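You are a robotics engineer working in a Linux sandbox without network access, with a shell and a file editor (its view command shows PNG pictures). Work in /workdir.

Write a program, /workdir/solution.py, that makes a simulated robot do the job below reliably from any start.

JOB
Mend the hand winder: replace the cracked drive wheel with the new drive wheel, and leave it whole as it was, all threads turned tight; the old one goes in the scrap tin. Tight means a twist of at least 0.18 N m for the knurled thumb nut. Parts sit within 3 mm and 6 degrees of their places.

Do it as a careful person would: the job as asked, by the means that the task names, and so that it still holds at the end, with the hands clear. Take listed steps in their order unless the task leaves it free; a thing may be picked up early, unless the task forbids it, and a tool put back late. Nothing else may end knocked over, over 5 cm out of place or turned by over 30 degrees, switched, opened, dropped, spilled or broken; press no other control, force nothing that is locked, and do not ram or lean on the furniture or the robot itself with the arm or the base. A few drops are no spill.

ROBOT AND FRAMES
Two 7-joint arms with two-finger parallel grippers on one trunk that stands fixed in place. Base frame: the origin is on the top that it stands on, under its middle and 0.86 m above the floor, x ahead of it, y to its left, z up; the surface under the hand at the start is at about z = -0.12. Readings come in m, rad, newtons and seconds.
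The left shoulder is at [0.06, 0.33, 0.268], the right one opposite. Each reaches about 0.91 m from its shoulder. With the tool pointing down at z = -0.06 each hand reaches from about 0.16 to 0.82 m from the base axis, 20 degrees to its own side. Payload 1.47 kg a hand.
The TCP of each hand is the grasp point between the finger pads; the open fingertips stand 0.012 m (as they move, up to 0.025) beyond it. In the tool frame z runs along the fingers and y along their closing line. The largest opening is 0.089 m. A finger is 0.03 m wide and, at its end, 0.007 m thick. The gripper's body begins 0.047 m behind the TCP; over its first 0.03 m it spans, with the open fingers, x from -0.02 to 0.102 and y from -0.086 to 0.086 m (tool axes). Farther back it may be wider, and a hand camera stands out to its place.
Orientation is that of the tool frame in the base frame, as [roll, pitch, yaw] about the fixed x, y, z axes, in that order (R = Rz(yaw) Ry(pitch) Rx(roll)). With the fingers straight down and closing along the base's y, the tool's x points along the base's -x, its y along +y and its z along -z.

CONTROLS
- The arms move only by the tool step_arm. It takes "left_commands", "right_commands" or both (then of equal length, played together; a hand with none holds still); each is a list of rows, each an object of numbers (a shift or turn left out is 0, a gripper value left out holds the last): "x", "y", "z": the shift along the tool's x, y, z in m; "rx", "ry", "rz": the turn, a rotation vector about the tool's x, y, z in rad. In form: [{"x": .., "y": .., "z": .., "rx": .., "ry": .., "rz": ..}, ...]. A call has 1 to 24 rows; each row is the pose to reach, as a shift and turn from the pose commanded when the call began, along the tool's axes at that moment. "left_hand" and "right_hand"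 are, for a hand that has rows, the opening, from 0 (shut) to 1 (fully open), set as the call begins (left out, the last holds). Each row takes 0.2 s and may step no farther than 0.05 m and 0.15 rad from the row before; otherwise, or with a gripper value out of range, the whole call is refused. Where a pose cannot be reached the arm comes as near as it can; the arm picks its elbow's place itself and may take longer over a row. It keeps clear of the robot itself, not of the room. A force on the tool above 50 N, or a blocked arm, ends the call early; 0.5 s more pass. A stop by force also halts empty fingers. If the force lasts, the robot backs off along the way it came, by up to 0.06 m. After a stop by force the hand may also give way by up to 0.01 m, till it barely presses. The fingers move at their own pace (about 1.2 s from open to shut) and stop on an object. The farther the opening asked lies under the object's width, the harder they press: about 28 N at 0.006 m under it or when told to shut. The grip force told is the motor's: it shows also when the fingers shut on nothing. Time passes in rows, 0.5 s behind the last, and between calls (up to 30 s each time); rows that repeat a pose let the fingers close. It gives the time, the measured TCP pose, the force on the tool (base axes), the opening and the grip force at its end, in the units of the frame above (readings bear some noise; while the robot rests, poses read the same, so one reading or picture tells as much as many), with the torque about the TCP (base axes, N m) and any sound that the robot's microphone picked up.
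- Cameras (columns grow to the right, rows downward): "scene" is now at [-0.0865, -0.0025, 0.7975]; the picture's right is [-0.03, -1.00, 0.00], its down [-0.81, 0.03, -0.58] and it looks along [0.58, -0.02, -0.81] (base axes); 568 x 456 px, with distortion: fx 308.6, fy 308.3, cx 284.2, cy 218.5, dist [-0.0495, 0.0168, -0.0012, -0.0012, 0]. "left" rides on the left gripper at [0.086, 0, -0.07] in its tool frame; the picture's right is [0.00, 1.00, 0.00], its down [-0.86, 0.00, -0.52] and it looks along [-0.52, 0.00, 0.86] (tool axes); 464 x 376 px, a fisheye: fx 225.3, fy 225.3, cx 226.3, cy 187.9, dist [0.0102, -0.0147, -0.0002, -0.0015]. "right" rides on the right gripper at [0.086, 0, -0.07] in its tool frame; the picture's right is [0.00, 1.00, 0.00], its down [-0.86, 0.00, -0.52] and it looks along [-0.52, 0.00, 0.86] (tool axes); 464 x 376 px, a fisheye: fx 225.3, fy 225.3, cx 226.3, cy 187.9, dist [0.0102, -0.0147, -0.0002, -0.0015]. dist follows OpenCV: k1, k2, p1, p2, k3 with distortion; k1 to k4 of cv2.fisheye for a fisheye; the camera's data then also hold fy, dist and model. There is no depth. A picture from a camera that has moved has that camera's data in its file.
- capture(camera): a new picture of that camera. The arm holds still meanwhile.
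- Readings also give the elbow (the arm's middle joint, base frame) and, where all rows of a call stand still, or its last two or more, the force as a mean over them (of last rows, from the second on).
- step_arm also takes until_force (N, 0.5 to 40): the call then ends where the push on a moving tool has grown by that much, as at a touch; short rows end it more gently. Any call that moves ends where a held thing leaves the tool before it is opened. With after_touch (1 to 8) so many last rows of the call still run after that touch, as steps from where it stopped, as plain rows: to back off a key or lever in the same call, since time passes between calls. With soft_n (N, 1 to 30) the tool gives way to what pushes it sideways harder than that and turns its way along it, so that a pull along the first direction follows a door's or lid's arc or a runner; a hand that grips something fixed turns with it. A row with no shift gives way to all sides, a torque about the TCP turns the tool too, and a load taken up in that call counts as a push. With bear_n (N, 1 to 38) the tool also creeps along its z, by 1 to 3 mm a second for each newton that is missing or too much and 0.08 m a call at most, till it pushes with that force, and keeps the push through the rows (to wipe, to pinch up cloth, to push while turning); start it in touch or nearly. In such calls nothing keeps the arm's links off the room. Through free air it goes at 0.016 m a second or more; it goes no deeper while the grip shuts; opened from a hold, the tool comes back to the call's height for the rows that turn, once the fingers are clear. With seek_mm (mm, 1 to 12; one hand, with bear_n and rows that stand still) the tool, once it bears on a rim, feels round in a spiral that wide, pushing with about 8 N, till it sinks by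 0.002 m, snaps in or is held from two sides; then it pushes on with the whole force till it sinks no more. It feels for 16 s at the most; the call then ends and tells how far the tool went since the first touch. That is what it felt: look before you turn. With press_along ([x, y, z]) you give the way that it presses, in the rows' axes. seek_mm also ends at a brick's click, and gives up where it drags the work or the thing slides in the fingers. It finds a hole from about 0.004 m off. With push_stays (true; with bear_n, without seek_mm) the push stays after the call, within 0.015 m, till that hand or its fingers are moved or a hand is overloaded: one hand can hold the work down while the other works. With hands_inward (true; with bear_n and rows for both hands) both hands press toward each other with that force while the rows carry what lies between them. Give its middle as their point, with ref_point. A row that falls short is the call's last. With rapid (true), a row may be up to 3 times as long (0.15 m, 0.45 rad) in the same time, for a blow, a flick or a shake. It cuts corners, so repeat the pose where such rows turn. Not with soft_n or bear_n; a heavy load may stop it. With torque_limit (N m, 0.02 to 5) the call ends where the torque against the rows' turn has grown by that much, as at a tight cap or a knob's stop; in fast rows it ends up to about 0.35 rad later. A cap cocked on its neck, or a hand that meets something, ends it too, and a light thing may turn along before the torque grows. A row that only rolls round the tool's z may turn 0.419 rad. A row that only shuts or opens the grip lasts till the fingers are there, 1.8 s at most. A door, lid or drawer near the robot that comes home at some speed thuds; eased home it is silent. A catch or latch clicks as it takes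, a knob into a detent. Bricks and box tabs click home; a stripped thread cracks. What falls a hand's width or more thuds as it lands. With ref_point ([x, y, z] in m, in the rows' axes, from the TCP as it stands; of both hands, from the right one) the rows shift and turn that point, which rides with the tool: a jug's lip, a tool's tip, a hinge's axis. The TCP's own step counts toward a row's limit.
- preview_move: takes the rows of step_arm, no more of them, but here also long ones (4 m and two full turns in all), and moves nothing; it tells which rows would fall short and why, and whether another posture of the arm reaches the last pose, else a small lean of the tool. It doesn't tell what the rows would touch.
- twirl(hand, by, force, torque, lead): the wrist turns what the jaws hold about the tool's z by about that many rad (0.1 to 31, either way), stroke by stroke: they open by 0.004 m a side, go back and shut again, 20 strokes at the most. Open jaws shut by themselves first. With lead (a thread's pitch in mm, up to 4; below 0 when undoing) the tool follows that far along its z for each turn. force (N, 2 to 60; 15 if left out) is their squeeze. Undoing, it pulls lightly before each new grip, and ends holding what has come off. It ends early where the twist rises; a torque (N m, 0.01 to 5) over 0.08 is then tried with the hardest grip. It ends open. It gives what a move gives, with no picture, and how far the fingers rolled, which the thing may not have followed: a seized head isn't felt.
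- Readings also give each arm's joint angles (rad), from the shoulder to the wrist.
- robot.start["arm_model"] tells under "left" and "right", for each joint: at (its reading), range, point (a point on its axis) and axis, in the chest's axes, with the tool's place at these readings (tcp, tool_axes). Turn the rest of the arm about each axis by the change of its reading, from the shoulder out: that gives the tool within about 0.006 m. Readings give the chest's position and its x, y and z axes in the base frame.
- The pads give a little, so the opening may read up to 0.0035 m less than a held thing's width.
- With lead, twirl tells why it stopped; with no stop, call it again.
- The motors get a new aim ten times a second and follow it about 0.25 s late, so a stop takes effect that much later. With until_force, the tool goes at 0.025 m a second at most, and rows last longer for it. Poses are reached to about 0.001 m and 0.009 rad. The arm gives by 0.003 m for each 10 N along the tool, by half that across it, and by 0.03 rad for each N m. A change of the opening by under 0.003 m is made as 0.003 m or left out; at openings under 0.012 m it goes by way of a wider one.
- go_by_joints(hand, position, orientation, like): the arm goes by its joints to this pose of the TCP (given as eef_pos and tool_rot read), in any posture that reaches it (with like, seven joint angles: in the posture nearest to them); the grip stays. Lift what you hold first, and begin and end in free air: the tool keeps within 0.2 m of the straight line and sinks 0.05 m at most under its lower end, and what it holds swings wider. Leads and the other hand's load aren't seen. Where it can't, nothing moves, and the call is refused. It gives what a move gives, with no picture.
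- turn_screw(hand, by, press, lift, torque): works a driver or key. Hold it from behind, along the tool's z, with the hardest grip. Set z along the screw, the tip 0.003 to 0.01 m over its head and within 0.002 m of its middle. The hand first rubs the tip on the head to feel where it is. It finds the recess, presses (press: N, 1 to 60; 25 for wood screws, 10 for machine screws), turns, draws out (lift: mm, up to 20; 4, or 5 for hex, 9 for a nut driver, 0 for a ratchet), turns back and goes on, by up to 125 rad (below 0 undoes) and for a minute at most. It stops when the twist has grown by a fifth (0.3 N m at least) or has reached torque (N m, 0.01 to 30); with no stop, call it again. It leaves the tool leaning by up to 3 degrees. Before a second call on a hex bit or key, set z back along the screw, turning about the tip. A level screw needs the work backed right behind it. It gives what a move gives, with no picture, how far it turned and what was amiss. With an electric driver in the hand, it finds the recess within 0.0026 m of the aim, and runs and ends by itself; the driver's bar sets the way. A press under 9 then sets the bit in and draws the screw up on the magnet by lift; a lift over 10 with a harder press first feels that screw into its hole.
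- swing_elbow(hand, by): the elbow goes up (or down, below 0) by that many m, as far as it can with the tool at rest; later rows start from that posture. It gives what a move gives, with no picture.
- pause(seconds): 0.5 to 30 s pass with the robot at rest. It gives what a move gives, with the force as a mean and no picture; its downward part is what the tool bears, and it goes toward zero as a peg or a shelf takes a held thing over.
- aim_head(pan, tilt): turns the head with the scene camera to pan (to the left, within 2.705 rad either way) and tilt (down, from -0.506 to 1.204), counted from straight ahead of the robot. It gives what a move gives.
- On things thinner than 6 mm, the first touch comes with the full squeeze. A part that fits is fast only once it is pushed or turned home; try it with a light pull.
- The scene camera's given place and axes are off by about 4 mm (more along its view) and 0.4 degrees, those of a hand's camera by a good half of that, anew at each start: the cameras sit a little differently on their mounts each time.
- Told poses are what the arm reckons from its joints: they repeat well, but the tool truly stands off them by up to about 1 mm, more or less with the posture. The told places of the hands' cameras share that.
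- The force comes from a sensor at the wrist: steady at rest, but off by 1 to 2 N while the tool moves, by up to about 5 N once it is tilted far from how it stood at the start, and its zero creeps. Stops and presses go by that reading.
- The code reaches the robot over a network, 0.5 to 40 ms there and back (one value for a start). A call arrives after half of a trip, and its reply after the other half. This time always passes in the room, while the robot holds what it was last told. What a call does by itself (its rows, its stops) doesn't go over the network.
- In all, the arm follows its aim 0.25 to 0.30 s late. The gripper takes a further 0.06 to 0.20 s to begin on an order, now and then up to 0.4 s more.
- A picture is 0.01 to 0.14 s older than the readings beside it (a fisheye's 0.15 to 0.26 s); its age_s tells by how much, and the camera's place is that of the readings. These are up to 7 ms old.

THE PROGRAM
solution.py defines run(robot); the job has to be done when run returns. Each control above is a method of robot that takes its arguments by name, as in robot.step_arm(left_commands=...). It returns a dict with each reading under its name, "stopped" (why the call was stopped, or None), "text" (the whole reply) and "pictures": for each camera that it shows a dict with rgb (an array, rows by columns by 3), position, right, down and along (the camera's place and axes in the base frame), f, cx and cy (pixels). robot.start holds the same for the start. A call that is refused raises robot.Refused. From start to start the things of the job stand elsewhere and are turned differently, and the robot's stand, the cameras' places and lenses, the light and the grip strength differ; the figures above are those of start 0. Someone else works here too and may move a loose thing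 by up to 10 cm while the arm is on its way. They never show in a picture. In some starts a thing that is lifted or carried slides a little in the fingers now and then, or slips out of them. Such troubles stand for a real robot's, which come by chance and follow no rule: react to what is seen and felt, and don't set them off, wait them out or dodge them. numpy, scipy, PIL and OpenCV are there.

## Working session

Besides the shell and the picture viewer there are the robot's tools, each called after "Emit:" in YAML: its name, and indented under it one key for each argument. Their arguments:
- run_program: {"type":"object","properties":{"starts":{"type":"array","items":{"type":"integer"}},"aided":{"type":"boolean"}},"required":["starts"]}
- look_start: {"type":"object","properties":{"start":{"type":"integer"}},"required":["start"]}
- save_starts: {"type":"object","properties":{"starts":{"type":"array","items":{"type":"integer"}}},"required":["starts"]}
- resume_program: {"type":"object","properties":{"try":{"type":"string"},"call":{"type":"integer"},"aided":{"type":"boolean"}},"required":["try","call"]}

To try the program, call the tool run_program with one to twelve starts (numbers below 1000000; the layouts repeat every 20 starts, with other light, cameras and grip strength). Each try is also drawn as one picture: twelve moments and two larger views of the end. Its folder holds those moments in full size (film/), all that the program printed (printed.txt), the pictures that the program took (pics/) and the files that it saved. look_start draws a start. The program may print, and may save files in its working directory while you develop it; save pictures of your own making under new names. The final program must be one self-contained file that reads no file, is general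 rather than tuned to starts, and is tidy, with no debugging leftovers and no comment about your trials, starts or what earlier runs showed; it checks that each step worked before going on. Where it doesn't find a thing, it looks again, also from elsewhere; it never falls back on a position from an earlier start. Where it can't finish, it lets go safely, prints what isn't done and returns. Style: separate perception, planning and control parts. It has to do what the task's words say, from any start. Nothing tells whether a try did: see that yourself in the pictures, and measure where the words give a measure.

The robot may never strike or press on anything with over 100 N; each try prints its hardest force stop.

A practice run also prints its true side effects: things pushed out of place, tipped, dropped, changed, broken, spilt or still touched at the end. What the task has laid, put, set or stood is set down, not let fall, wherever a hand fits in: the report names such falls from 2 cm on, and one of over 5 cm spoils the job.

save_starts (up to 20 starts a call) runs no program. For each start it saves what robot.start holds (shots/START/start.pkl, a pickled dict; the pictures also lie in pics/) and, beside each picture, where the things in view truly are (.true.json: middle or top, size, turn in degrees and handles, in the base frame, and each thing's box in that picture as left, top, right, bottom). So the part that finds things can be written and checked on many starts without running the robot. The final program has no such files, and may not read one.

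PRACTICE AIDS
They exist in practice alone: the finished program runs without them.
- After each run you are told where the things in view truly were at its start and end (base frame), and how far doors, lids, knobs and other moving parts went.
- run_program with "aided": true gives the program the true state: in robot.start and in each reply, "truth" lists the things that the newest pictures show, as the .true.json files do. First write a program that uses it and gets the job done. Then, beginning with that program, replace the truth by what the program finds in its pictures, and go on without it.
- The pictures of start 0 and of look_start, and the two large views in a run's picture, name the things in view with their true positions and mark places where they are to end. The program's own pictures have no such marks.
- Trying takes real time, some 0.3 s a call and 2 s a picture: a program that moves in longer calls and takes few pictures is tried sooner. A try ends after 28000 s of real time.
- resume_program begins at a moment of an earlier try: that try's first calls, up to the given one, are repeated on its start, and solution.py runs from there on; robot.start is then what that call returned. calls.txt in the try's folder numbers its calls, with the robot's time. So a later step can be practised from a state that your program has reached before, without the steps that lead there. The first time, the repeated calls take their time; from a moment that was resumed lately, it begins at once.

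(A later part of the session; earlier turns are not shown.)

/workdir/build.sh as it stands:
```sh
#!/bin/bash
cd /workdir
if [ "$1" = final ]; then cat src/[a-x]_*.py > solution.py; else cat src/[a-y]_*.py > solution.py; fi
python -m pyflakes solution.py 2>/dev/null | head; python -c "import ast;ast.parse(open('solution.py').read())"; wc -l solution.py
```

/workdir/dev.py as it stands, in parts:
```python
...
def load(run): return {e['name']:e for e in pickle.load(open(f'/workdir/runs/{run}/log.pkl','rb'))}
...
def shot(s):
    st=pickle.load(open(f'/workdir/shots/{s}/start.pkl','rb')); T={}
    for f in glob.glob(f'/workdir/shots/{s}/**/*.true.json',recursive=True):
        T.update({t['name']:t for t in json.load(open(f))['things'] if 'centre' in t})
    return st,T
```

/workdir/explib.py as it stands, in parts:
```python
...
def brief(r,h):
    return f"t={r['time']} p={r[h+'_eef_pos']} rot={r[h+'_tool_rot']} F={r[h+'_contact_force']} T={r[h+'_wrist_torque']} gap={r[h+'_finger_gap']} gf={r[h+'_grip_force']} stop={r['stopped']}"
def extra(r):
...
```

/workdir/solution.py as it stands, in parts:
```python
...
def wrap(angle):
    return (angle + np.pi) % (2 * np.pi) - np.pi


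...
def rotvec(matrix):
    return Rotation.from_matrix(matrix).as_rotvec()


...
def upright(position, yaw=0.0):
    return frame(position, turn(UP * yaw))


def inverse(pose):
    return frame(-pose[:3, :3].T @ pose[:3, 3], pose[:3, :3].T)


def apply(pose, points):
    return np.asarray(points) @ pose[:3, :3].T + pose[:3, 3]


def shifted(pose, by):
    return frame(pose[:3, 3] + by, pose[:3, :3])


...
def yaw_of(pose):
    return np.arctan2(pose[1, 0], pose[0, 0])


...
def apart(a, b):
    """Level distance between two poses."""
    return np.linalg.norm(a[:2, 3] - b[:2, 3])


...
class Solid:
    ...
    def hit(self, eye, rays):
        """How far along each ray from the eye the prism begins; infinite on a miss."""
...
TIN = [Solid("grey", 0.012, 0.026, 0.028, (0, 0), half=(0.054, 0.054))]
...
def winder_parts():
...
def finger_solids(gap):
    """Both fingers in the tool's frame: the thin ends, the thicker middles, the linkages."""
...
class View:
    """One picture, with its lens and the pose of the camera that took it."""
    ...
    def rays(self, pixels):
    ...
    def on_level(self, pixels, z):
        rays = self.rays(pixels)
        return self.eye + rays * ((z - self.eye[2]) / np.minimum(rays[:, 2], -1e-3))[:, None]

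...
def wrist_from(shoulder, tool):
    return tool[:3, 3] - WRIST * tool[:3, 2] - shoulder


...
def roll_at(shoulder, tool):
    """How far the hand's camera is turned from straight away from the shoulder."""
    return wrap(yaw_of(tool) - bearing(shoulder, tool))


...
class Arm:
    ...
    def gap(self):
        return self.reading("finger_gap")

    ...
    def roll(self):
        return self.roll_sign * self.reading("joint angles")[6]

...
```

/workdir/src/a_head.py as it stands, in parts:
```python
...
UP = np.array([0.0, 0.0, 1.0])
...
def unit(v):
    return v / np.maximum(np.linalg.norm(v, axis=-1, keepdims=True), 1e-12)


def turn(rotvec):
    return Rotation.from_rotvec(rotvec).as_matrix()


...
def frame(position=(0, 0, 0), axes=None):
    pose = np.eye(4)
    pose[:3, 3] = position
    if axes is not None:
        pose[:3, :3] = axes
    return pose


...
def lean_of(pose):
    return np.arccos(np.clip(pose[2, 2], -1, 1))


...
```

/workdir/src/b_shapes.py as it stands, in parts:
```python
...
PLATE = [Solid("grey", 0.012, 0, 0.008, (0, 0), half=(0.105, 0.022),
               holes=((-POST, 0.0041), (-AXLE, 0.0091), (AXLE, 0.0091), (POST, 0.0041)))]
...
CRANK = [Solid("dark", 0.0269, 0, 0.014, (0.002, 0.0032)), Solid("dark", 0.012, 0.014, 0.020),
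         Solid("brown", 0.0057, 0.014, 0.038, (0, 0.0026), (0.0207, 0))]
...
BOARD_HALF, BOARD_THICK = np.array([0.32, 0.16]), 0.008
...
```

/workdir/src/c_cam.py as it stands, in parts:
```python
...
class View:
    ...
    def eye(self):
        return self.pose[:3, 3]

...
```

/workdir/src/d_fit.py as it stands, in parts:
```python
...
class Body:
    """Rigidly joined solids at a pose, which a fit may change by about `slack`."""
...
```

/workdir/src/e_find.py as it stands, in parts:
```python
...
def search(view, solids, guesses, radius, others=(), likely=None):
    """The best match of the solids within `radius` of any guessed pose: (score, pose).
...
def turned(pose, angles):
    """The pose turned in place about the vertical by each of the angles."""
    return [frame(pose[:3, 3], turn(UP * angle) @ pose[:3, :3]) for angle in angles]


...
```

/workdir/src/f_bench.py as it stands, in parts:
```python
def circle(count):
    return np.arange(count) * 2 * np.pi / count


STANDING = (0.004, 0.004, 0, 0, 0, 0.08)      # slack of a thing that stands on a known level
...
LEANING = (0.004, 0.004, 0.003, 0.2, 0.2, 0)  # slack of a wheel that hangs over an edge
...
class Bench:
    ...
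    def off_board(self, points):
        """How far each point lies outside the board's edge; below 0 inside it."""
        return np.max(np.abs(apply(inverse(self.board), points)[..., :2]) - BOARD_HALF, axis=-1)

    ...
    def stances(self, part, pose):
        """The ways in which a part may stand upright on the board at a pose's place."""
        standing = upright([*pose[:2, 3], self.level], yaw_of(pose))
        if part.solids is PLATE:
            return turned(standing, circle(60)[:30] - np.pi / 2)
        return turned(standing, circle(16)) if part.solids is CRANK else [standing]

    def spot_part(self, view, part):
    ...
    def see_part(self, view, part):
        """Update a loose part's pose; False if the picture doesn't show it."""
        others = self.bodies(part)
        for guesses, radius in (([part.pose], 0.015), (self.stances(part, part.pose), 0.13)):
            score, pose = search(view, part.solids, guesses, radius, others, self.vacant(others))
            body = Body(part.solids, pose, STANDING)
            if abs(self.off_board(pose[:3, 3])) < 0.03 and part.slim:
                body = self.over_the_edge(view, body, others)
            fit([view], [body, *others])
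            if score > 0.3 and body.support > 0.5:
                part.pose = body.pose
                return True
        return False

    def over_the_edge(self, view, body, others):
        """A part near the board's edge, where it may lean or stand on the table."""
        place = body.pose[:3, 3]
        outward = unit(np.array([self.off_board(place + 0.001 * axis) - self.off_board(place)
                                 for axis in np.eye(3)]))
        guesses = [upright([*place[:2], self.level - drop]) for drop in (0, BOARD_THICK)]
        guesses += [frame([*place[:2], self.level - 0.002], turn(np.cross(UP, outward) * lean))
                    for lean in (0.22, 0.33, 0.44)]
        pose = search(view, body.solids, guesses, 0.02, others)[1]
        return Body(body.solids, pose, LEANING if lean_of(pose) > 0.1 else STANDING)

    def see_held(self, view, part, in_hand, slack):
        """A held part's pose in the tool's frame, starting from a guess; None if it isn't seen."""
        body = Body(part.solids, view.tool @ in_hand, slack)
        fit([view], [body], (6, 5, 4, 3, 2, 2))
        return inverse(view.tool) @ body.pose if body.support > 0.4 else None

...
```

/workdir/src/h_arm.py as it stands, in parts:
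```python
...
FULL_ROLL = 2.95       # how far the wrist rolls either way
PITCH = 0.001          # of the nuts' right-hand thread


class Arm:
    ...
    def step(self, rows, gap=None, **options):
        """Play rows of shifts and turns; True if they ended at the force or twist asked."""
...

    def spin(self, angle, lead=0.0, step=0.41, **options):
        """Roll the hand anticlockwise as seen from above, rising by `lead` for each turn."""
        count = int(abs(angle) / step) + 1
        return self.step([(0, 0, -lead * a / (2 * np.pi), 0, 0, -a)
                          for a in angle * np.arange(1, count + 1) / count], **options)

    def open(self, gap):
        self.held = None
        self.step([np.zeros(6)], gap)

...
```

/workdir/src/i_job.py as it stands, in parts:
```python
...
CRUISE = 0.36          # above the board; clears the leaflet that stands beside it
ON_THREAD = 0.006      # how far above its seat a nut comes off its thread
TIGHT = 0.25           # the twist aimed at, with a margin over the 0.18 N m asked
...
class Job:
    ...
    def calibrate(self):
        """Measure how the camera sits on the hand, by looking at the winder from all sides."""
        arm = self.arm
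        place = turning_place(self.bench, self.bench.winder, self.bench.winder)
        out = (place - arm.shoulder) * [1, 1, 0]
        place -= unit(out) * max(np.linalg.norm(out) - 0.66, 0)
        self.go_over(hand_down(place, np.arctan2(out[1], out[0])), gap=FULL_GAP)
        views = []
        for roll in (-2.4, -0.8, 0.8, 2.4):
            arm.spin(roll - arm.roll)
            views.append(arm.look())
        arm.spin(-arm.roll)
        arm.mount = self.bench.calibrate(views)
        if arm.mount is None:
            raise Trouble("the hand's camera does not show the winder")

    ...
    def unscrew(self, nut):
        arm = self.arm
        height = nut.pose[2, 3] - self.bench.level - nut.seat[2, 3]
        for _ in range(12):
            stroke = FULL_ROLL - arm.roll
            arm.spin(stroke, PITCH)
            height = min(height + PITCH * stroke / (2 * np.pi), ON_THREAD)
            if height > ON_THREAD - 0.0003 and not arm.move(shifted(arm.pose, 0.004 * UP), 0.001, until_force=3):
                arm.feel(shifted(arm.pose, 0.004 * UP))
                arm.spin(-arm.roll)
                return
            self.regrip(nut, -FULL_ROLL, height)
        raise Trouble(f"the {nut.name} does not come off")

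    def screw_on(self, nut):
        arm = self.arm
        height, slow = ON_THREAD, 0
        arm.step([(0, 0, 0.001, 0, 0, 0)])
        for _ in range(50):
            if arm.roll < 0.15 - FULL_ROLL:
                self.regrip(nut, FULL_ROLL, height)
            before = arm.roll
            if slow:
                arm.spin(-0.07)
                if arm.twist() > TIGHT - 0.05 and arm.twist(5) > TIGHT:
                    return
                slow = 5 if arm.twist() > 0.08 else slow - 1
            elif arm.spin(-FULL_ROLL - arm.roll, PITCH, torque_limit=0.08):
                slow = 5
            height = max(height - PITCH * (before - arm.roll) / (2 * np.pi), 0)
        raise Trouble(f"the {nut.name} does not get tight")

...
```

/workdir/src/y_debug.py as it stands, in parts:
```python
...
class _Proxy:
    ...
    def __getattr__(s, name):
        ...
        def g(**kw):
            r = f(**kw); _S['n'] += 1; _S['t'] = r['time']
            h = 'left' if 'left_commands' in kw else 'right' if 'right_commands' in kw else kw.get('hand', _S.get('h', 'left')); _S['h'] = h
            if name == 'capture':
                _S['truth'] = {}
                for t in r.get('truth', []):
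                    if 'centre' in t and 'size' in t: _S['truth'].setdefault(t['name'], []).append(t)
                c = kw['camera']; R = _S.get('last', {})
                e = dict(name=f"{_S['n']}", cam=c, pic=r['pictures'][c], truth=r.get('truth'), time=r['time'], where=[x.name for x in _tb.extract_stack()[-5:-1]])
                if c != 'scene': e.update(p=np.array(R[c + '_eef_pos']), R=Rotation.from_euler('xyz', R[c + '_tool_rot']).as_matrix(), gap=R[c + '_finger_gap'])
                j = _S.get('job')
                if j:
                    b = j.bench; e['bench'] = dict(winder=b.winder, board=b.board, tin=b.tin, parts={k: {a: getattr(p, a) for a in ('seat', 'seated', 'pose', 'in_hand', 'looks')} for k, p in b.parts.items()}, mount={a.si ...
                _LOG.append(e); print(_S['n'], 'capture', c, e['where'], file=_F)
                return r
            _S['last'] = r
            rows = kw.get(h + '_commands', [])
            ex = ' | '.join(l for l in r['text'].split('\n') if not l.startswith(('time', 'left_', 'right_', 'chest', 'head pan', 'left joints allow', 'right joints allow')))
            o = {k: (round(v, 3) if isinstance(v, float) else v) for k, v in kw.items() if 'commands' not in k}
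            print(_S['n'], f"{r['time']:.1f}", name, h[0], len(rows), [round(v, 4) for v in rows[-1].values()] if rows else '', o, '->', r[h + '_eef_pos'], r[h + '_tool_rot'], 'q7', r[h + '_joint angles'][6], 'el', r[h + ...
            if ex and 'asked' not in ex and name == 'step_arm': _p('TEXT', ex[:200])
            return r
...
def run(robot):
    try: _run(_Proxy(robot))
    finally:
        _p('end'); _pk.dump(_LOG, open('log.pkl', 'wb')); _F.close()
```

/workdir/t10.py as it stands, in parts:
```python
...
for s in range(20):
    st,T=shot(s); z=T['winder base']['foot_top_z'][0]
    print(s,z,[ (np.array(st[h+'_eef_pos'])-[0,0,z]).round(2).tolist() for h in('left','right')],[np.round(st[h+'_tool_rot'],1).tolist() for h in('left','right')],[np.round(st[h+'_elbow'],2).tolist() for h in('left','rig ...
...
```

```bash
cd /workdir; python - <<'E'
s=open('src/f_bench.py').read()
s=s.replace('''        if part.solids is PLATE:
            return turned(standing, circle(60)[:30] - np.pi / 2)
        return turned(standing, circle(16)) if part.solids is CRANK else [standing]
''','''        return turned(standing, circle(60)[:30] - np.pi / 2) if part.solids is PLATE else [standing]
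''')
s=s.replace('''            body = Body(part.solids, pose, STANDING)
            if abs(self.off_board(pose[:3, 3])) < 0.03 and part.slim:
                body = self.over_the_edge(view, body, others)
''','''            if part.solids is CRANK:
                score, pose = search(view, CRANK, turned(pose, circle(36)), 0.003, others)
            elif part.slim and self.off_board(pose[:3, 3]) > -0.008:
                score, pose = search(view, part.solids, self.edge_stances(pose), 0.02, others)
            body = Body(part.solids, pose, LEANING if lean_of(pose) > 0.1 else STANDING)
''')
a=s.index('    def over_the_edge'); b=s.index('    def see_held')
s=s[:a]+'''    def edge_stances(self, pose):
        """How a part may stand about the board's edge: on the board, leaning, or on the table."""
        place, off = pose[:3, 3], self.off_board(pose[:3, 3])
        outward = unit(np.array([self.off_board(place + 0.001 * axis) - off for axis in np.eye(3)]))
        stances = [(0, 0)] * (off < 0.01) + [(BOARD_THICK, 0)] * (off > 0.012)
        stances += [(0.002, lean) for lean in (0.22, 0.33, 0.44) if off < 0.035]
        return [frame([*place[:2], self.level - drop], turn(np.cross(UP, outward) * lean))
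                for drop, lean in stances]

'''+s[b:]
s=s.replace("stances = [(0, 0)] * (off < 0.01) + [(BOARD_THICK, 0)] * (off > 0.012)","stances = [(0, 0)] * int(off < 0.01) + [(BOARD_THICK, 0)] * int(off > 0.012)")
open('src/f_bench.py','w').write(s)
E
python t12.py | grep -E "crank |new"; ./build.sh
```

```text
  crank True [-0.916 -0.007] 0.0004568266598170556
   far crank True [-0.898 -0.006] -0.0026007535696186412 1.1
 new True [-0.054  1.233 -0.   ] 0.0
  crank True [-1.342  1.165] 0.014122103301186462
   far crank False [ 50. -60.] 1.0 1.2
 new True [-0.78  0.94 -0.  ] 0.0
  crank True [-0.437 -0.871] -2.1593884641735173e-05
   far crank True [-0.466 -0.882] -0.003528326412855165 1.5
 new True [-1.001  0.003 -0.   ] 2.1073424255447017e-08
  crank True [-0.159 -1.872] 0.008595165855564524
   far crank True [-0.18  -1.874] 0.004955309570126909 1.6
 new True [-0.603 -0.297  0.064] 0.44185821778260526
1491 solution.py
```

Emit:
run_program:
  starts: [0,13,14,6]
  aided: true

```text
start 0: the program crashed; ended at 15 s after 7 calls; force stops 0; side effects: none; picture: runs/013_start0/film.png
truly, at the start (base frame, m): large flywheel middle [0.568, -0.129, -0.07], turned 90.0 degrees; drive wheel middle [0.687, 0.078, -0.086], turned -123.0 degrees; bridge plate middle [0.568, -0.1, -0.068], turned 90.0 degrees; winding core middle [0.568, -0.072, -0.031], turned 90.0 degrees; knurled thumb nut middle [0.568, -0.19, -0.056], turned 90.0 degrees; knurled thumb nut middle [0.568, -0.01, -0.056], turned 90.0 degrees; hand crank middle [0.568, -0.129, -0.043], turned 90.0 degrees; scrap tin top [0.493, 0.15, -0.108], turned 90.0 degrees; scrap tin middle [0.493, 0.15, -0.098], turned 90.0 degrees; hand winder leaflet middle [0.308, -0.1, 0.013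], turned 90.0 degrees; winder base middle [0.568, -0.1, -0.083], turned 90.0 degrees; mending board middle [0.578, -0.1, -0.116], turned 90.0 degrees; blue napkin middle [0.486, -0.525, -0.1], its own corners [[0.562, -0.591, -0.116], [0.571, -0.444, -0.114], [0.407, -0.441, -0.116], [0.404, -0.609, -0.098]], 41% lying open; napkin tray middle [0.573, -0.525, -0.1], turned 90.0 degrees; red napkin middle [0.663, -0.522, -0.098], its own corners [[0.742, -0.609, -0.116], [0.723, -0.441, -0.099], [0.577, -0.445, -0.114], [0.582, -0.602, -0.116]], 40% lying open
truly, at the end (base frame, m): large flywheel middle [0.568, -0.129, -0.07], turned 90.0 degrees; drive wheel middle [0.687, 0.078, -0.086], turned -123.0 degrees; bridge plate middle [0.568, -0.1, -0.068], turned 90.0 degrees; winding core middle [0.568, -0.072, -0.031], turned 90.0 degrees; knurled thumb nut middle [0.568, -0.19, -0.056], turned 90.0 degrees; knurled thumb nut middle [0.568, -0.01, -0.056], turned 90.0 degrees; hand crank middle [0.568, -0.129, -0.043], turned 90.0 degrees; cracked drive wheel middle [0.568, -0.072, -0.068], turned 90.0 degrees; scrap tin top [0.493, 0.15, -0.108], turned 90.0 degrees; blue napkin middle [0.486, -0.525, -0.1], its own corners [[0.562, -0.591, -0.116], [0.571, -0.444, -0.114], [0.407, -0.441, -0.116], [0.404, -0.609, -0.098]], 41% lying open
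[7 15s] end
Traceback (most recent call last):
  File "solution.py", line 1489, in run
    try: _run(_Proxy(robot))
         ~~~~^^^^^^^^^^^^^^^
  File "solution.py", line 1399, in run
    action(part)
    ~~~~~~^^^^^^
  File "solution.py", line 1152, in survey
    if not any(bench.spot_winder(self.head_view(np.array([x, y, 0])))
           ~~~^^^^^^^^^^^^^^^^^^^^^^^^^^^^^^^^^^^^^^^^^^^^^^^^^^^^^^^
  File "solution.py", line 1152, in <genexpr>
    if not any(bench.spot_winder(self.head_view(np.array([x, y, 0])))
                                 ~~~~~~~~~~~~~~^^^^^^^^^^^^^^^^^^^^^
  File "solution.py", line 1146, in head_view
    return View(self.robot.capture(camera="scene")["pictures"]["scene"])
                ~~~~~~~~~~~~~~~~~~^^^^^^^^^^^^^^^^
  File "solution.py", line 1425, in g
    r = f(**kw); _S['n'] += 1; _S['t'] = r['time']
                                         ~^^^^^^^^
KeyError: 'time'

start 13: the program crashed; ended at 14 s after 6 calls; force stops 0; side effects: none; picture: runs/013_start13/film.png
truly, at the start (base frame, m): large flywheel middle [0.332, 0.129, 0.05], turned -90.0 degrees; drive wheel middle [0.15, -0.128, 0.031], turned -160.0 degrees; bridge plate middle [0.332, 0.1, 0.052], turned -90.0 degrees; winding core middle [0.332, 0.072, 0.089], turned -90.0 degrees; knurled thumb nut middle [0.332, 0.19, 0.064], turned -90.0 degrees; knurled thumb nut middle [0.332, 0.01, 0.064], turned -90.0 degrees; hand crank middle [0.332, 0.129, 0.077], turned -90.0 degrees; scrap tin top [0.407, -0.15, 0.012], turned -90.0 degrees; hand winder leaflet middle [0.592, 0.1, 0.133], turned -90.0 degrees; blue napkin middle [0.414, 0.525, 0.02], its own corners [[0.337, 0.591, 0.004], [0.329, 0.444, 0.006], [0.492, 0.441, 0.004], [0.495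, 0.609, 0.022]], 41% lying open; napkin tray middle [0.327, 0.525, 0.02], turned -90.0 degrees; scrap tin middle [0.407, -0.15, 0.022], turned -90.0 degrees; red napkin middle [0.237, 0.522, 0.022], its own corners [[0.157, 0.609, 0.004], [0.177, 0.441, 0.021], [0.323, 0.445, 0.006], [0.317, 0.602, 0.004]], 40% lying open; winder base middle [0.332, 0.1, 0.037], turned -90.0 degrees; mending board middle [0.322, 0.1, 0.004], turned -90.0 degrees
truly, at the end (base frame, m): large flywheel middle [0.332, 0.129, 0.05], turned -90.0 degrees; drive wheel middle [0.15, -0.128, 0.031], turned -160.0 degrees; bridge plate middle [0.332, 0.1, 0.052], turned -90.0 degrees; winding core middle [0.332, 0.072, 0.089], turned -90.0 degrees; knurled thumb nut middle [0.332, 0.19, 0.064], turned -90.0 degrees; knurled thumb nut middle [0.332, 0.01, 0.064], turned -90.0 degrees; hand crank middle [0.332, 0.129, 0.077], turned -90.0 degrees; scrap tin top [0.407, -0.15, 0.012], turned -90.0 degrees; blue napkin middle [0.414, 0.525, 0.02], its own corners [[0.337, 0.591, 0.004], [0.329, 0.444, 0.006], [0.492, 0.441, 0.004], [0.495, 0.609, 0.022]], 41% lying open; napkin tray middle [0.327, 0.525, 0.02], turned -90.0 degrees; red napkin middle [0.237, 0.522, 0.022], its own corners [[0.157, 0.609, 0.004], [0.177, 0.441, 0.021], [0.323, 0.445, 0.006], [0.317, 0.602, 0.004]], 40% lying open
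[6 14s] end
Traceback (most recent call last):
  File "solution.py", line 1489, in run
    try: _run(_Proxy(robot))
         ~~~~^^^^^^^^^^^^^^^
  File "solution.py", line 1399, in run
    action(part)
    ~~~~~~^^^^^^
  File "solution.py", line 1152, in survey
    if not any(bench.spot_winder(self.head_view(np.array([x, y, 0])))
           ~~~^^^^^^^^^^^^^^^^^^^^^^^^^^^^^^^^^^^^^^^^^^^^^^^^^^^^^^^
  File "solution.py", line 1152, in <genexpr>
    if not any(bench.spot_winder(self.head_view(np.array([x, y, 0])))
                                 ~~~~~~~~~~~~~~^^^^^^^^^^^^^^^^^^^^^
  File "solution.py", line 1146, in head_view
    return View(self.robot.capture(camera="scene")["pictures"]["scene"])
                ~~~~~~~~~~~~~~~~~~^^^^^^^^^^^^^^^^
  File "solution.py", line 1425, in g
    r = f(**kw); _S['n'] += 1; _S['t'] = r['time']
                                         ~^^^^^^^^
KeyError: 'time'

start 14: the program crashed; ended at 15 s after 7 calls; force stops 0; side effects: none; picture: runs/013_start14/film.png
truly, at the start (base frame, m): large flywheel middle [0.568, -0.129, -0.07], turned 90.0 degrees; drive wheel middle [0.724, 0.064, -0.086], turned -61.0 degrees; bridge plate middle [0.568, -0.1, -0.068], turned 90.0 degrees; winding core middle [0.568, -0.072, -0.031], turned 90.0 degrees; knurled thumb nut middle [0.568, -0.19, -0.056], turned 90.0 degrees; knurled thumb nut middle [0.568, -0.01, -0.056], turned 90.0 degrees; hand crank middle [0.568, -0.129, -0.043], turned 90.0 degrees; scrap tin top [0.552, 0.126, -0.108], turned 151.0 degrees; scrap tin middle [0.552, 0.126, -0.098], turned 151.0 degrees; hand winder leaflet middle [0.308, -0.1, 0.013], turned 90.0 degrees; winder base middle [0.568, -0.1, -0.083], turned 90.0 degrees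; mending board middle [0.578, -0.1, -0.116], turned 90.0 degrees; blue napkin middle [0.486, -0.525, -0.1], its own corners [[0.562, -0.591, -0.116], [0.571, -0.444, -0.114], [0.407, -0.441, -0.116], [0.404, -0.609, -0.098]], 41% lying open; napkin tray middle [0.573, -0.525, -0.1], turned 90.0 degrees
truly, at the end (base frame, m): large flywheel middle [0.568, -0.129, -0.07], turned 90.0 degrees; drive wheel middle [0.724, 0.064, -0.086], turned -61.0 degrees; bridge plate middle [0.568, -0.1, -0.068], turned 90.0 degrees; winding core middle [0.568, -0.072, -0.031], turned 90.0 degrees; knurled thumb nut middle [0.568, -0.19, -0.056], turned 90.0 degrees; knurled thumb nut middle [0.568, -0.01, -0.056], turned 90.0 degrees; hand crank middle [0.568, -0.129, -0.043], turned 90.0 degrees; scrap tin top [0.552, 0.126, -0.108], turned 151.0 degrees; blue napkin middle [0.486, -0.525, -0.1], its own corners [[0.562, -0.591, -0.116], [0.571, -0.444, -0.114], [0.407, -0.441, -0.116], [0.404, -0.609, -0.098]], 41% lying open
[7 15s] end
Traceback (most recent call last):
  File "solution.py", line 1489, in run
    try: _run(_Proxy(robot))
         ~~~~^^^^^^^^^^^^^^^
  File "solution.py", line 1399, in run
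    action(part)
    ~~~~~~^^^^^^
  File "solution.py", line 1152, in survey
    if not any(bench.spot_winder(self.head_view(np.array([x, y, 0])))
           ~~~^^^^^^^^^^^^^^^^^^^^^^^^^^^^^^^^^^^^^^^^^^^^^^^^^^^^^^^
  File "solution.py", line 1152, in <genexpr>
    if not any(bench.spot_winder(self.head_view(np.array([x, y, 0])))
                                 ~~~~~~~~~~~~~~^^^^^^^^^^^^^^^^^^^^^
  File "solution.py", line 1146, in head_view
    return View(self.robot.capture(camera="scene")["pictures"]["scene"])
                ~~~~~~~~~~~~~~~~~~^^^^^^^^^^^^^^^^
  File "solution.py", line 1425, in g
    r = f(**kw); _S['n'] += 1; _S['t'] = r['time']
                                         ~^^^^^^^^
KeyError: 'time'

start 6: the program crashed; ended at 15 s after 7 calls; force stops 0; side effects: none; picture: runs/013_start6/film.png
truly, at the start (base frame, m): large flywheel middle [0.332, 0.129, 0.05], turned -90.0 degrees; drive wheel middle [0.214, -0.068, 0.034], turned -103.0 degrees; bridge plate middle [0.332, 0.1, 0.052], turned -90.0 degrees; winding core middle [0.332, 0.072, 0.089], turned -90.0 degrees; knurled thumb nut middle [0.332, 0.19, 0.064], turned -90.0 degrees; knurled thumb nut middle [0.332, 0.01, 0.064], turned -90.0 degrees; hand crank middle [0.332, 0.129, 0.077], turned -90.0 degrees; scrap tin top [0.407, -0.15, 0.012], turned -90.0 degrees; hand winder leaflet middle [0.595, 0.074, 0.133], turned -89.0 degrees; scrap tin middle [0.407, -0.15, 0.022], turned -90.0 degrees; winder base middle [0.332, 0.1, 0.037], turned -90.0 degrees; mending board middle [0.322, 0.1, 0.004], turned -90.0 degrees; blue napkin middle [0.414, 0.525, 0.02], its own corners [[0.337, 0.591, 0.004], [0.329, 0.444, 0.006], [0.492, 0.441, 0.004],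 [0.495, 0.609, 0.022]], 41% lying open; napkin tray middle [0.327, 0.525, 0.02], turned -90.0 degrees; red napkin middle [0.237, 0.522, 0.022], its own corners [[0.157, 0.609, 0.004], [0.177, 0.441, 0.021], [0.323, 0.445, 0.006], [0.317, 0.602, 0.004]], 40% lying open
truly, at the end (base frame, m): large flywheel middle [0.332, 0.129, 0.05], turned -90.0 degrees; drive wheel middle [0.214, -0.068, 0.034], turned -103.0 degrees; bridge plate middle [0.332, 0.1, 0.052], turned -90.0 degrees; winding core middle [0.332, 0.072, 0.089], turned -90.0 degrees; knurled thumb nut middle [0.332, 0.19, 0.064], turned -90.0 degrees; knurled thumb nut middle [0.332, 0.01, 0.064], turned -90.0 degrees; hand crank middle [0.332, 0.129, 0.077], turned -90.0 degrees; scrap tin top [0.407, -0.15, 0.012], turned -90.0 degrees; blue napkin middle [0.414, 0.525, 0.02], its own corners [[0.337, 0.591, 0.004], [0.329, 0.444, 0.006], [0.492, 0.441, 0.004], [0.495, 0.609, 0.022]], 41% lying open; napkin tray middle [0.327, 0.525, 0.02], turned -90.0 degrees; red napkin middle [0.237, 0.522, 0.022], its own corners [[0.157, 0.609, 0.004], [0.177, 0.441, 0.021], [0.323, 0.445, 0.006], [0.317, 0.602, 0.004]], 40% lying open
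[7 16s] end
Traceback (most recent call last):
  File "solution.py", line 1489, in run
    try: _run(_Proxy(robot))
         ~~~~^^^^^^^^^^^^^^^
  File "solution.py", line 1399, in run
    action(part)
    ~~~~~~^^^^^^
  File "solution.py", line 1152, in survey
    if not any(bench.spot_winder(self.head_view(np.array([x, y, 0])))
           ~~~^^^^^^^^^^^^^^^^^^^^^^^^^^^^^^^^^^^^^^^^^^^^^^^^^^^^^^^
  File "solution.py", line 1152, in <genexpr>
    if not any(bench.spot_winder(self.head_view(np.array([x, y, 0])))
                                 ~~~~~~~~~~~~~~^^^^^^^^^^^^^^^^^^^^^
  File "solution.py", line 1146, in head_view
    return View(self.robot.capture(camera="scene")["pictures"]["scene"])
                ~~~~~~~~~~~~~~~~~~^^^^^^^^^^^^^^^^
  File "solution.py", line 1425, in g
    r = f(**kw); _S['n'] += 1; _S['t'] = r['time']
                                         ~^^^^^^^^
KeyError: 'time'
```

```bash
cd /workdir; sed -i "s/_S\['t'\] = r\['time'\]/_S['t'] = r.get('time', _S['t'])/; s/truth=r.get('truth'), time=r\['time'\]/truth=r.get('truth'), time=_S['t']/" src/y_debug.py; ./build.sh
cat > mock.py <<'E'
"""crude offline stand-in for the robot: flow check only"""
import sys,os,pickle,numpy as np,cv2,importlib.util,json,glob
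from scipy.spatial.transform import Rotation as Ro
s=int(sys.argv[1]); EV=dict(a.split('=') for a in sys.argv[2:])
os.makedirs(f'/tmp/mock{s}',exist_ok=True); os.chdir(f'/tmp/mock{s}')
spec=importlib.util.spec_from_file_location('sol','/workdir/solution.py'); S=importlib.util.module_from_spec(spec); sys.modules['sol']=S; spec.loader.exec_module(S)
from sol import frame,apply,inverse,upright,turn,wrap,shifted,UP,yaw_of
st=pickle.load(open(f'/workdir/shots/{s}/start.pkl','rb')); T={}
for f in glob.glob(f'/workdir/shots/{s}/**/*.true.json',recursive=True): T.update({t['name']:t for t in json.load(open(f))['things'] if 'centre' in t})
COL=dict(blue=(40,70,100),grey=(190,190,185),dark=(50,50,52),red=(170,40,35),brass=(200,160,50),brown=(140,80,45))
class R:
    class Refused(Exception): pass
    def __init__(m):
        m.start=st; m.t=0; z=T['winder base']['foot_top_z'][0]; m.z=z
        m.W=upright([*T['winder base']['centre'][:2],z],np.pi/2*np.sign(z)); m.P=S.winder_parts()
        for p in m.P.values(): p.pose=m.W@p.seat; p.turns=0
        m.P['new'].pose=upright([*T['drive wheel']['centre'][:2],z]); m.tin=upright([*T['scrap tin']['centre'][:2],z],np.radians(T['scrap tin']['yaw']))
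        m.board=upright([*T['mending board']['centre'][:2],z],np.pi/2); m.pose={};m.gap={};m.roll={};m.held={}; m.tz=0; m.head=st['pictures']['scene']
        for h in('left','right'):
            m.pose[h]=frame(st[h+'_eef_pos'],Ro.from_euler('xyz',st[h+'_tool_rot']).as_matrix()); m.gap[h]=0.0888; m.roll[h]=S.roll_at(m.sh(h),m.pose[h]); m.held[h]=None
    def sh(m,h): return np.array([0.06,0.33 if h=='left' else -0.33,0.268])
    def read(m,stop=None):
        r=dict(time=m.t,stopped=stop,text=stop or '')
        for h in m.pose:
            r.update({h+'_eef_pos':m.pose[h][:3,3].round(4).tolist(),h+'_tool_rot':Ro.from_matrix(m.pose[h][:3,:3]).as_euler('xyz').round(3).tolist(),h+'_finger_gap':m.gap[h],h+'_joint angles':[0]*6+[round(m.roll[h]*(1 if h=='left' else -1),3)],h+'_elbow':(m.sh(h)+[0,0,0.3]).tolist(),h+'_contact_force':[0,0,0],h+'_mean force':[0,0,0],h+'_grip_force':0,h+'_wrist_torque':[0,0,round(m.tz+np.random.randn()*0.03,2)]})
        return r
    def floor(m,p,pose):
        l=apply(inverse(m.W),pose[:3,3])
        for q in ([m.P['nut_a'],m.P['nut_b']] if p.solids is S.NUT else [p]):
            d=np.linalg.norm(l[:2]-q.seat[:2,3])
            if d<0.02: return m.z+q.seat[2,3]+(p.rim if d>0.0015 else (max(min(p.turns,6),0)*1e-3 if p.solids is S.NUT else 0))
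        return m.z+0.004*(S.apart(pose,m.tin)<0.05)
    def step_arm(m,until_force=None,torque_limit=None,**k):
        h='left' if 'left_commands' in k else 'right'; rows=k[h+'_commands']; assert 1<=len(rows)<=24; p0=m.pose[h]; prev=np.eye(4); pv=np.zeros(6); m.t+=0.5
        if h+'_hand' in k:
            g=k[h+'_hand']*0.0888; m.t+=0.5
            if m.held[h] and g>m.held[h][0].width:
                p=m.held[h][0]; m.held[h]=None; m.tz=0; fall=p.pose[2,3]-m.floor(p,p.pose)
                if fall>0.002: print('MOCK fall',p.name,fall)
                p.pose=shifted(p.pose,-fall*UP)
            for p in m.P.values():
                l=apply(inverse(p0),apply(p.pose,[0,0,p.tips+0.01]))
                if not m.held[h] and g<p.width and np.abs(l-[0,0,0.014]).max()<0.009: ih=inverse(p0)@p.pose; ih[1,3]=0; m.held[h]=(p,ih)
            m.gap[h]=m.held[h][0].width if m.held[h] else g
        for row in rows:
            v=np.array([row.get(a,0) for a in('x','y','z','rx','ry','rz')]); M=frame(v[:3],turn(v[3:])); d=inverse(prev)@M; pure=not v[3:5].any()
            if np.linalg.norm(d[:3,3])>0.05 or np.linalg.norm(S.rotvec(d[:3,:3]))>(0.419 if pure else 0.15): raise m.Refused('row too long')
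            prev=M; new=p0@M; old=m.pose[h]; m.t+=max(0.2,np.linalg.norm(d[:3,3])/0.025*bool(until_force)); stop=None
            out=S.wrist_from(m.sh(h),new)
            if np.hypot(np.linalg.norm(out[:2])-0.076,out[2])>0.649: print('MOCK unreachable',new[:3,3])
            if m.held[h]:
                p,ih=m.held[h]; q=new@ih; f=m.floor(p,q); nut=p.solids is S.NUT and f>m.z+0.04 and p.pose[2,3]<m.z+0.0555
                if nut:
                    p.turns=min(p.turns+wrap(yaw_of(new)-yaw_of(old))/2/np.pi,6.2); m.tz=min(max(-p.turns*6.28*0.4,0),0.35)
                    if torque_limit and m.tz>torque_limit: stop='the torque grew by the amount asked'
                    if until_force and p.turns<6.1 and q[2,3]>p.pose[2,3]+0.0005: new=old; stop='as was asked'
                if q[2,3]<f-1e-4 and until_force: new=shifted(new,(f-q[2,3])*UP); stop='as was asked'
                elif q[2,3]<f-0.004: print('MOCK crash',p.name)
                p.pose=new@ih
                if EV.get('drop')==p.name.split()[-1] and p.pose[2,3]>m.z+0.06 and f<m.z+0.01:
                    del EV['drop']; m.held[h]=None; m.gap[h]=0; p.pose=upright([*p.pose[:2,3],m.z],yaw_of(p.pose)+0.4); stop='the held thing left'
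            elif until_force and m.gap[h]<0.005 and S.apart(new,m.P['core'].pose)<0.015 and new[2,3]<m.z+0.1363: new=shifted(new,(m.z+0.1363-new[2,3])*UP); stop='as was asked'
            m.roll[h]+=wrap(S.roll_at(m.sh(h),new)-S.roll_at(m.sh(h),old)); m.pose[h]=new
            if abs(m.roll[h])>3.05: print('MOCK roll limit')
            if 'move' in EV and not m.held[h] and (p:=m.P.get(EV['move'])) and p.pose[2,3]<m.z+0.005 and S.apart(new,p.pose)<0.003 and new[2,3]<m.z+float(EV.get('at',0.2)):
                del EV['move']; p.pose=S.turned(shifted(p.pose,apply(upright((0,0,0),yaw_of(m.W)),eval(EV.get('by','[-0.05,0.0,0]')))),[0.5])[0]
            if stop: return m.read(stop)
        return m.read()
    def pause(m,seconds): m.t+=seconds; return m.read()
    def swing_elbow(m,hand,by): return m.read()
    def aim_head(m,pan,tilt):
        A=turn([0,0,pan])@turn([0,tilt,0]); m.head=dict(m.head,along=A[:,0],right=-A[:,1],down=-A[:,2]); return m.read()
    def capture(m,camera):
        if camera=='scene': pic=dict(m.head)
        else:
            t=m.pose[camera]; pic=dict(st['pictures'][camera],position=apply(t,[0.086,0,-0.07]),right=t[:3,1],down=t[:3,:3]@S.unit(np.array([-.86,0,-.52])),along=t[:3,:3]@S.unit(np.array([-.52,0,.86])))
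        v=S.View(pic); H,W=v.rgb.shape[:2]; px=np.stack(np.meshgrid(np.arange(W),np.arange(H)),-1).reshape(-1,2); rays=v.rays(px)
        pts=v.on_level(px,m.z); off=np.max(np.abs(apply(inverse(m.board),pts)[:,:2])-S.BOARD_HALF,axis=1)
        im=np.where((off<-0.0075)[:,None],[150,150,146],np.where((off<0)[:,None],[190,60,55],[170,130,90])).astype(float); dep=np.full(len(px),np.inf)
        B=[(S.BASE,m.W),([S.replace(S.TIN[0],bottom=0,top=0.028) ] if 0 else S.TIN,m.tin)]+[(p.solids,p.pose) for p in m.P.values()]+([(S.finger_solids(m.gap[camera]),t)] if camera!='scene' else [])
        for sol,pose in B:
            near=np.nonzero(rays@S.unit(pose[:3,3]-v.eye)>np.cos(min(np.arcsin(min(0.13/np.linalg.norm(pose[:3,3]-v.eye),1))+0.02,2)))[0]
            e=apply(inverse(pose),v.eye); r=rays[near]@pose[:3,:3]
            for k,so in enumerate(sol):
                d=so.hit(e,r); on=d<dep[near]; zz=e[2]+r[on,2]*d[on]; dep[near[on]]=d[on]
                im[near[on]]=np.array(COL[so.colour])*np.where(np.abs(zz-so.top)<1e-5,1+0.15*(so.half is not None),0.75)[:,None]
        pic['rgb']=np.clip(cv2.GaussianBlur(im.reshape(H,W,3),(0,0),0.7),0,255).astype(np.uint8)
        return dict(pictures={camera:pic},stopped=None,text='')
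r=R(); S.run(r)
print('t',r.t,[(k,(apply(inverse(r.W),p.pose[:3,3])*1e3).round(1).tolist(),round(p.turns,2)) for k,p in r.P.items()])
E
time python mock.py 0 2>&1 | tail -30
```

```text
1491 solution.py
MOCK crash thumb nut by the core
MOCK crash thumb nut by the core
[241 354s] TROUBLE the place of the cracked drive wheel is not in sight
Trouble as I tried to put the cracked drive wheel in the scrap tin: the place of the cracked drive wheel is not in sight
[241 354s] recover 
[268 394s] TROUBLE the place of the cracked drive wheel is not in sight
Trouble as I tried to put the cracked drive wheel in the scrap tin: the place of the cracked drive wheel is not in sight
[268 394s] recover 
[295 434s] TROUBLE the place of the cracked drive wheel is not in sight
Trouble as I tried to put the cracked drive wheel in the scrap tin: the place of the cracked drive wheel is not in sight
[295 434s] recover 
[322 474s] TROUBLE the place of the cracked drive wheel is not in sight
Trouble as I tried to put the cracked drive wheel in the scrap tin: the place of the cracked drive wheel is not in sight
[322 474s] recover 
Not done: put the cracked drive wheel in the scrap tin; put on the new drive wheel; put on the bridge plate; put on the thumb nut by the crank; put on the thumb nut by the core; put on the hand crank; put on the winding core
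[338 500s] end
t 499.99999999998676 [('core', [99.8, 110.5, 0.0], 0), ('crank', [119.4, -111.1, 0.0], 0), ('nut_a', [-0.7, -111.1, 0.0], np.float64(6.2)), ('nut_b', [-120.7, -109.7, 0.0], np.float64(0.31)), ('plate', [219.1, 11.0, 0.0], 0), ('old', [20.1, 110.5, 0.0], 0), ('new', [-178.0, 119.0, 0.0], 0)]
real	1m43.909s
user	1m57.332s
sys	0m0.286s
```

```bash
cd /workdir; grep -n -A22 "take_off', 'thumb nut by the core\|take_off thumb nut by the core" /tmp/mock0/steps.txt | cut -c1-210; grep see_tin /tmp/mock0/steps.txt | head -2
```

```text
168:## take_off thumb nut by the core
169-142 200.7 step_arm r 3 [0.0815, -0.0445, 0.0, -0.0, 0.0, 0.0045] {} -> [0.5383, -0.0549, -0.0057] [-3.141, 0.0, -0.005] q7 0.527 el [0.06, -0.33, 0.5680000000000001] F [0, 0, 0] T [0, 0, 0.02] gap 0.0459999
170-143 203.4 step_arm r 11 [0.0001, 0.0001, -0.0, -0.0005, -0.0005, -1.536] {} -> [0.5384, -0.055, -0.0057] [-3.141, -0.0, 1.531] q7 -1.009 el [0.06, -0.33, 0.5680000000000001] F [0, 0, 0] T [0, 0, 0.02] gap 0
171-144 204.8 step_arm r 2 [0.0456, 0.0278, -0.0, -0.0006, -0.0, -0.0397] {'right_hand': 0.518} -> [0.5679, -0.0106, -0.0056] [3.141, -0.0, 1.571] q7 -1.009 el [0.06, -0.33, 0.5680000000000001] F [0, 0, 0] T [0
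172-145 205.5 step_arm r 1 [0.0, 0.0, 0.0, 0.0, 0.0, 0.0] {} -> [0.5679, -0.0106, -0.0056] [3.141, -0.0, 1.571] q7 -1.009 el [0.06, -0.33, 0.5680000000000001] F [0, 0, 0] T [0, 0, -0.01] gap 0.04599999999999999
173-146 capture right ['take_off', 'take', 'find', 'look']
174-## see_winder (True, '[567.9, -98.3, -112.0] -90.02 ') cpu 0.3
175-147 206.2 step_arm r 1 [0.002, 0.0, 0.0, 0.0006, -0.0, 0.0004] {} -> [0.568, -0.0086, -0.0056] [-3.141, -0.0, 1.57] q7 -1.006 el [0.06, -0.33, 0.5680000000000001] F [0, 0, 0] T [0, 0, -0.05] gap 0.045999999
176-148 209.3 step_arm r 13 [-0.0, -0.0001, 0.0246, -0.0006, -0.0, -0.0006] {'until_force': 5} -> [0.5679, -0.0087, -0.0302] [3.141, -0.0, 1.571] q7 -1.007 el [0.06, -0.33, 0.5680000000000001] F [0, 0, 0] T [0,
177-149 210.6 step_arm r 4 [0.0001, 0.0, 0.006, 0.0006, -0.0, 0.0004] {'until_force': 5} -> [0.5679, -0.0086, -0.0362] [-3.141, -0.0, 1.57] q7 -1.006 el [0.06, -0.33, 0.5680000000000001] F [0, 0, 0] T [0, 0, -0
178-150 211.8 step_arm r 1 [0.0, 0.0, 0.0, 0.0, 0.0, 0.0] {'right_hand': 0.0} -> [0.5679, -0.0086, -0.0362] [-3.141, -0.0, 1.57] q7 -1.006 el [0.06, -0.33, 0.5680000000000001] F [0, 0, 0] T [0, 0, np.float64(-0
179-151 213.3 step_arm r 5 [0.0, 0.0, -0.0003, 0.0, 0.0, -1.944] {} -> [0.5679, -0.0086, -0.0359] [3.141, -0.0, -2.769] q7 -2.95 el [0.06, -0.33, 0.5680000000000001] F [0, 0, 0] T [0, 0, -0.01] gap 0.026 
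180-152 214.5 step_arm r 1 [0.0, 0.0, 0.0, 0.0, 0.0, 0.0] {'right_hand': 0.383} -> [0.5679, -0.0086, -0.0359] [3.141, -0.0, -2.769] q7 -2.95 el [0.06, -0.33, 0.5680000000000001] F [0, 0, 0] T [0, 0, 0.01] gap 0
181-153 218.0 step_arm r 15 [0.0, 0.0, 0.0, 0.0, 0.0, 5.9] {} -> [0.5679, -0.0086, -0.0359] [3.141, 0.0, -2.386] q7 2.95 el [0.06, -0.33, 0.5680000000000001] F [0, 0, 0] T [0, 0, 0.0] gap 0.034 
182-154 218.7 step_arm r 1 [0.0, 0.0, -0.0, 0.0, 0.0, 0.0] {} -> [0.5679, -0.0086, -0.0359] [3.141, 0.0, -2.386] q7 2.95 el [0.06, -0.33, 0.5680000000000001] F [0, 0, 0] T [0, 0, -0.02] gap 0.034 
183-155 219.9 step_arm r 1 [0.0, 0.0, 0.0, 0.0, 0.0, 0.0] {'right_hand': 0.0} -> [0.5679, -0.0086, -0.0359] [3.141, 0.0, -2.386] q7 2.95 el [0.06, -0.33, 0.5680000000000001] F [0, 0, 0] T [0, 0, -0.05] gap 0.02
184-156 223.4 step_arm r 15 [0.0, 0.0, -0.0009, 0.0, 0.0, -5.9] {} -> [0.5679, -0.0086, -0.035] [3.141, -0.0, -2.769] q7 -2.95 el [0.06, -0.33, 0.5680000000000001] F [0, 0, 0] T [0, 0, 0.03] gap 0.026 
185-157 224.6 step_arm r 1 [0.0, 0.0, 0.0, 0.0, 0.0, 0.0] {'right_hand': 0.383} -> [0.5679, -0.0086, -0.035] [3.141, -0.0, -2.769] q7 -2.95 el [0.06, -0.33, 0.5680000000000001] F [0, 0, 0] T [0, 0, -0.03] gap 0
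186-158 228.1 step_arm r 15 [0.0, 0.0, 0.0, 0.0, 0.0, 5.9] {} -> [0.5679, -0.0086, -0.035] [3.141, 0.0, -2.386] q7 2.95 el [0.06, -0.33, 0.5680000000000001] F [0, 0, 0] T [0, 0, 0.0] gap 0.034 
187-159 228.8 step_arm r 1 [0.0, 0.0, -0.0, 0.0, 0.0, 0.0] {} -> [0.5679, -0.0086, -0.0349] [3.141, 0.0, -2.386] q7 2.95 el [0.06, -0.33, 0.5680000000000001] F [0, 0, 0] T [0, 0, 0.01] gap 0.034 
188-160 230.0 step_arm r 1 [0.0, 0.0, 0.0, 0.0, 0.0, 0.0] {'right_hand': 0.0} -> [0.5679, -0.0086, -0.0349] [3.141, 0.0, -2.386] q7 2.95 el [0.06, -0.33, 0.5680000000000001] F [0, 0, 0] T [0, 0, 0.0] gap 0.026 
189-161 233.5 step_arm r 15 [0.0, 0.0, -0.0009, 0.0, 0.0, -5.9] {} -> [0.5679, -0.0086, -0.034] [3.141, -0.0, -2.769] q7 -2.95 el [0.06, -0.33, 0.5680000000000001] F [0, 0, 0] T [0, 0, -0.05] gap 0.026 
190-162 234.7 step_arm r 1 [0.0, 0.0, 0.0, 0.0, 0.0, 0.0] {'right_hand': 0.383} -> [0.5679, -0.0086, -0.034] [3.141, -0.0, -2.769] q7 -2.95 el [0.06, -0.33, 0.5680000000000001] F [0, 0, 0] T [0, 0, 0.01] gap 0.
## see_tin (False, [496.0, 153.2]) cpu 15.3
## see_tin (False, [496.0, 153.2]) cpu 14.6
```

```bash
cd /workdir; python - <<'E'
s=open('src/h_arm.py').read()
a=s.index('    def spin('); b=s.index('    def open(')
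s=s[:a]+'''    def spin(self, angle, rise=0.0, **options):
        """Roll the hand anticlockwise as seen from above, rising as it goes."""
        count = int(abs(angle) / 0.41) + 1
        return self.step(np.outer(np.arange(1, count + 1) / count, (0, 0, -rise, 0, 0, -angle)), **options)

'''+s[b:]
s=s.replace("PITCH = 0.001          # of the nuts' right-hand thread\n","")
open('src/h_arm.py','w').write(s)
s=open('src/i_job.py').read()
s=s.replace('''        arm.spin(roll - arm.roll)
        rise = self.bench.level + nut.seat[2, 3] + height - (arm.pose @ nut.in_hand)[2, 3]
        arm.step([(0, 0, -rise, 0, 0, 0)])
''','''        arm.spin(roll - arm.roll, self.bench.level + nut.seat[2, 3] + height - (arm.pose @ nut.in_hand)[2, 3])
''')
s=s.replace("arm.spin(stroke, PITCH)","arm.spin(stroke, LEAD * stroke)").replace("PITCH * stroke / (2 * np.pi)","LEAD * stroke")
s=s.replace("arm.spin(-FULL_ROLL - arm.roll, PITCH, torque_limit=0.08)","arm.spin(-FULL_ROLL - before, LEAD * (-FULL_ROLL - before), torque_limit=0.08)").replace("PITCH * (before - arm.roll) / (2 * np.pi)","LEAD * (before - arm.roll)")
s=s.replace("ON_THREAD = 0.006 ","LEAD = 0.001 / (2 * np.pi)    # how far a nut rises for each rad that it is undone\nON_THREAD = 0.006 ")
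open('src/i_job.py','w').write(s)
s=open('mock.py').read()
s=s.replace("d>0.0015","d>0.0025").replace("(so.half is not None)","(so.half is not None)+0.15*(sol is S.TIN)")
s=s.replace("for q in ([m.P['nut_a'],m.P['nut_b']] if p.solids is S.NUT else [p]):","for q in [p]:")
open('mock.py','w').write(s)
E
./build.sh; (python mock.py 0 2>&1 | tail -12) & (python mock.py 13 2>&1 | tail -12 > /tmp/m13); wait; cat /tmp/m13
```

```text
1488 solution.py
[260 394s] TROUBLE the place of the cracked drive wheel is not in sight
Trouble as I tried to put the cracked drive wheel in the scrap tin: the place of the cracked drive wheel is not in sight
[260 394s] recover 
[287 434s] TROUBLE the place of the cracked drive wheel is not in sight
Trouble as I tried to put the cracked drive wheel in the scrap tin: the place of the cracked drive wheel is not in sight
[287 434s] recover 
[314 475s] TROUBLE the place of the cracked drive wheel is not in sight
Trouble as I tried to put the cracked drive wheel in the scrap tin: the place of the cracked drive wheel is not in sight
[314 475s] recover 
Not done: put the cracked drive wheel in the scrap tin; put on the new drive wheel; put on the bridge plate; put on the thumb nut by the crank; put on the thumb nut by the core; put on the hand crank; put on the winding core
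[330 501s] end
t 500.5999999999866 [('core', [99.8, 110.5, 0.0], 0), ('crank', [119.4, -111.1, 0.0], 0), ('nut_a', [-0.7, -111.0, 0.0], np.float64(6.2)), ('nut_b', [-120.6, -111.5, 0.0], np.float64(6.2)), ('plate', [219.0, 11.0, 0.0], 0), ('old', [20.1, 110.5, 0.0], 0), ('new', [-178.0, 119.0, 0.0], 0)]
[550 782s] TROUBLE the winding core is not seen to sit on its place
Trouble as I tried to put on the winding core: the winding core is not seen to sit on its place
[550 782s] recover 
[575 811s] TROUBLE the winding core is not seen to sit on its place
Trouble as I tried to put on the winding core: the winding core is not seen to sit on its place
[575 811s] recover 
[600 840s] TROUBLE the winding core is not seen to sit on its place
Trouble as I tried to put on the winding core: the winding core is not seen to sit on its place
[600 840s] recover 
Not done: put on the winding core
[607 850s] end
t 849.8000000000325 [('core', [-28.0, -0.1, 50.0], 0), ('crank', [30.9, 0.0, 50.0], 0), ('nut_a', [89.0, -0.4, 48.0], np.float64(-0.11)), ('nut_b', [-91.5, -0.4, 48.0], np.float64(-0.1)), ('plate', [-0.1, -0.6, 40.0], 0), ('old', [-248.6, -75.2, 4.0], 0), ('new', [-28.4, -0.1, 18.0], 0)]
```

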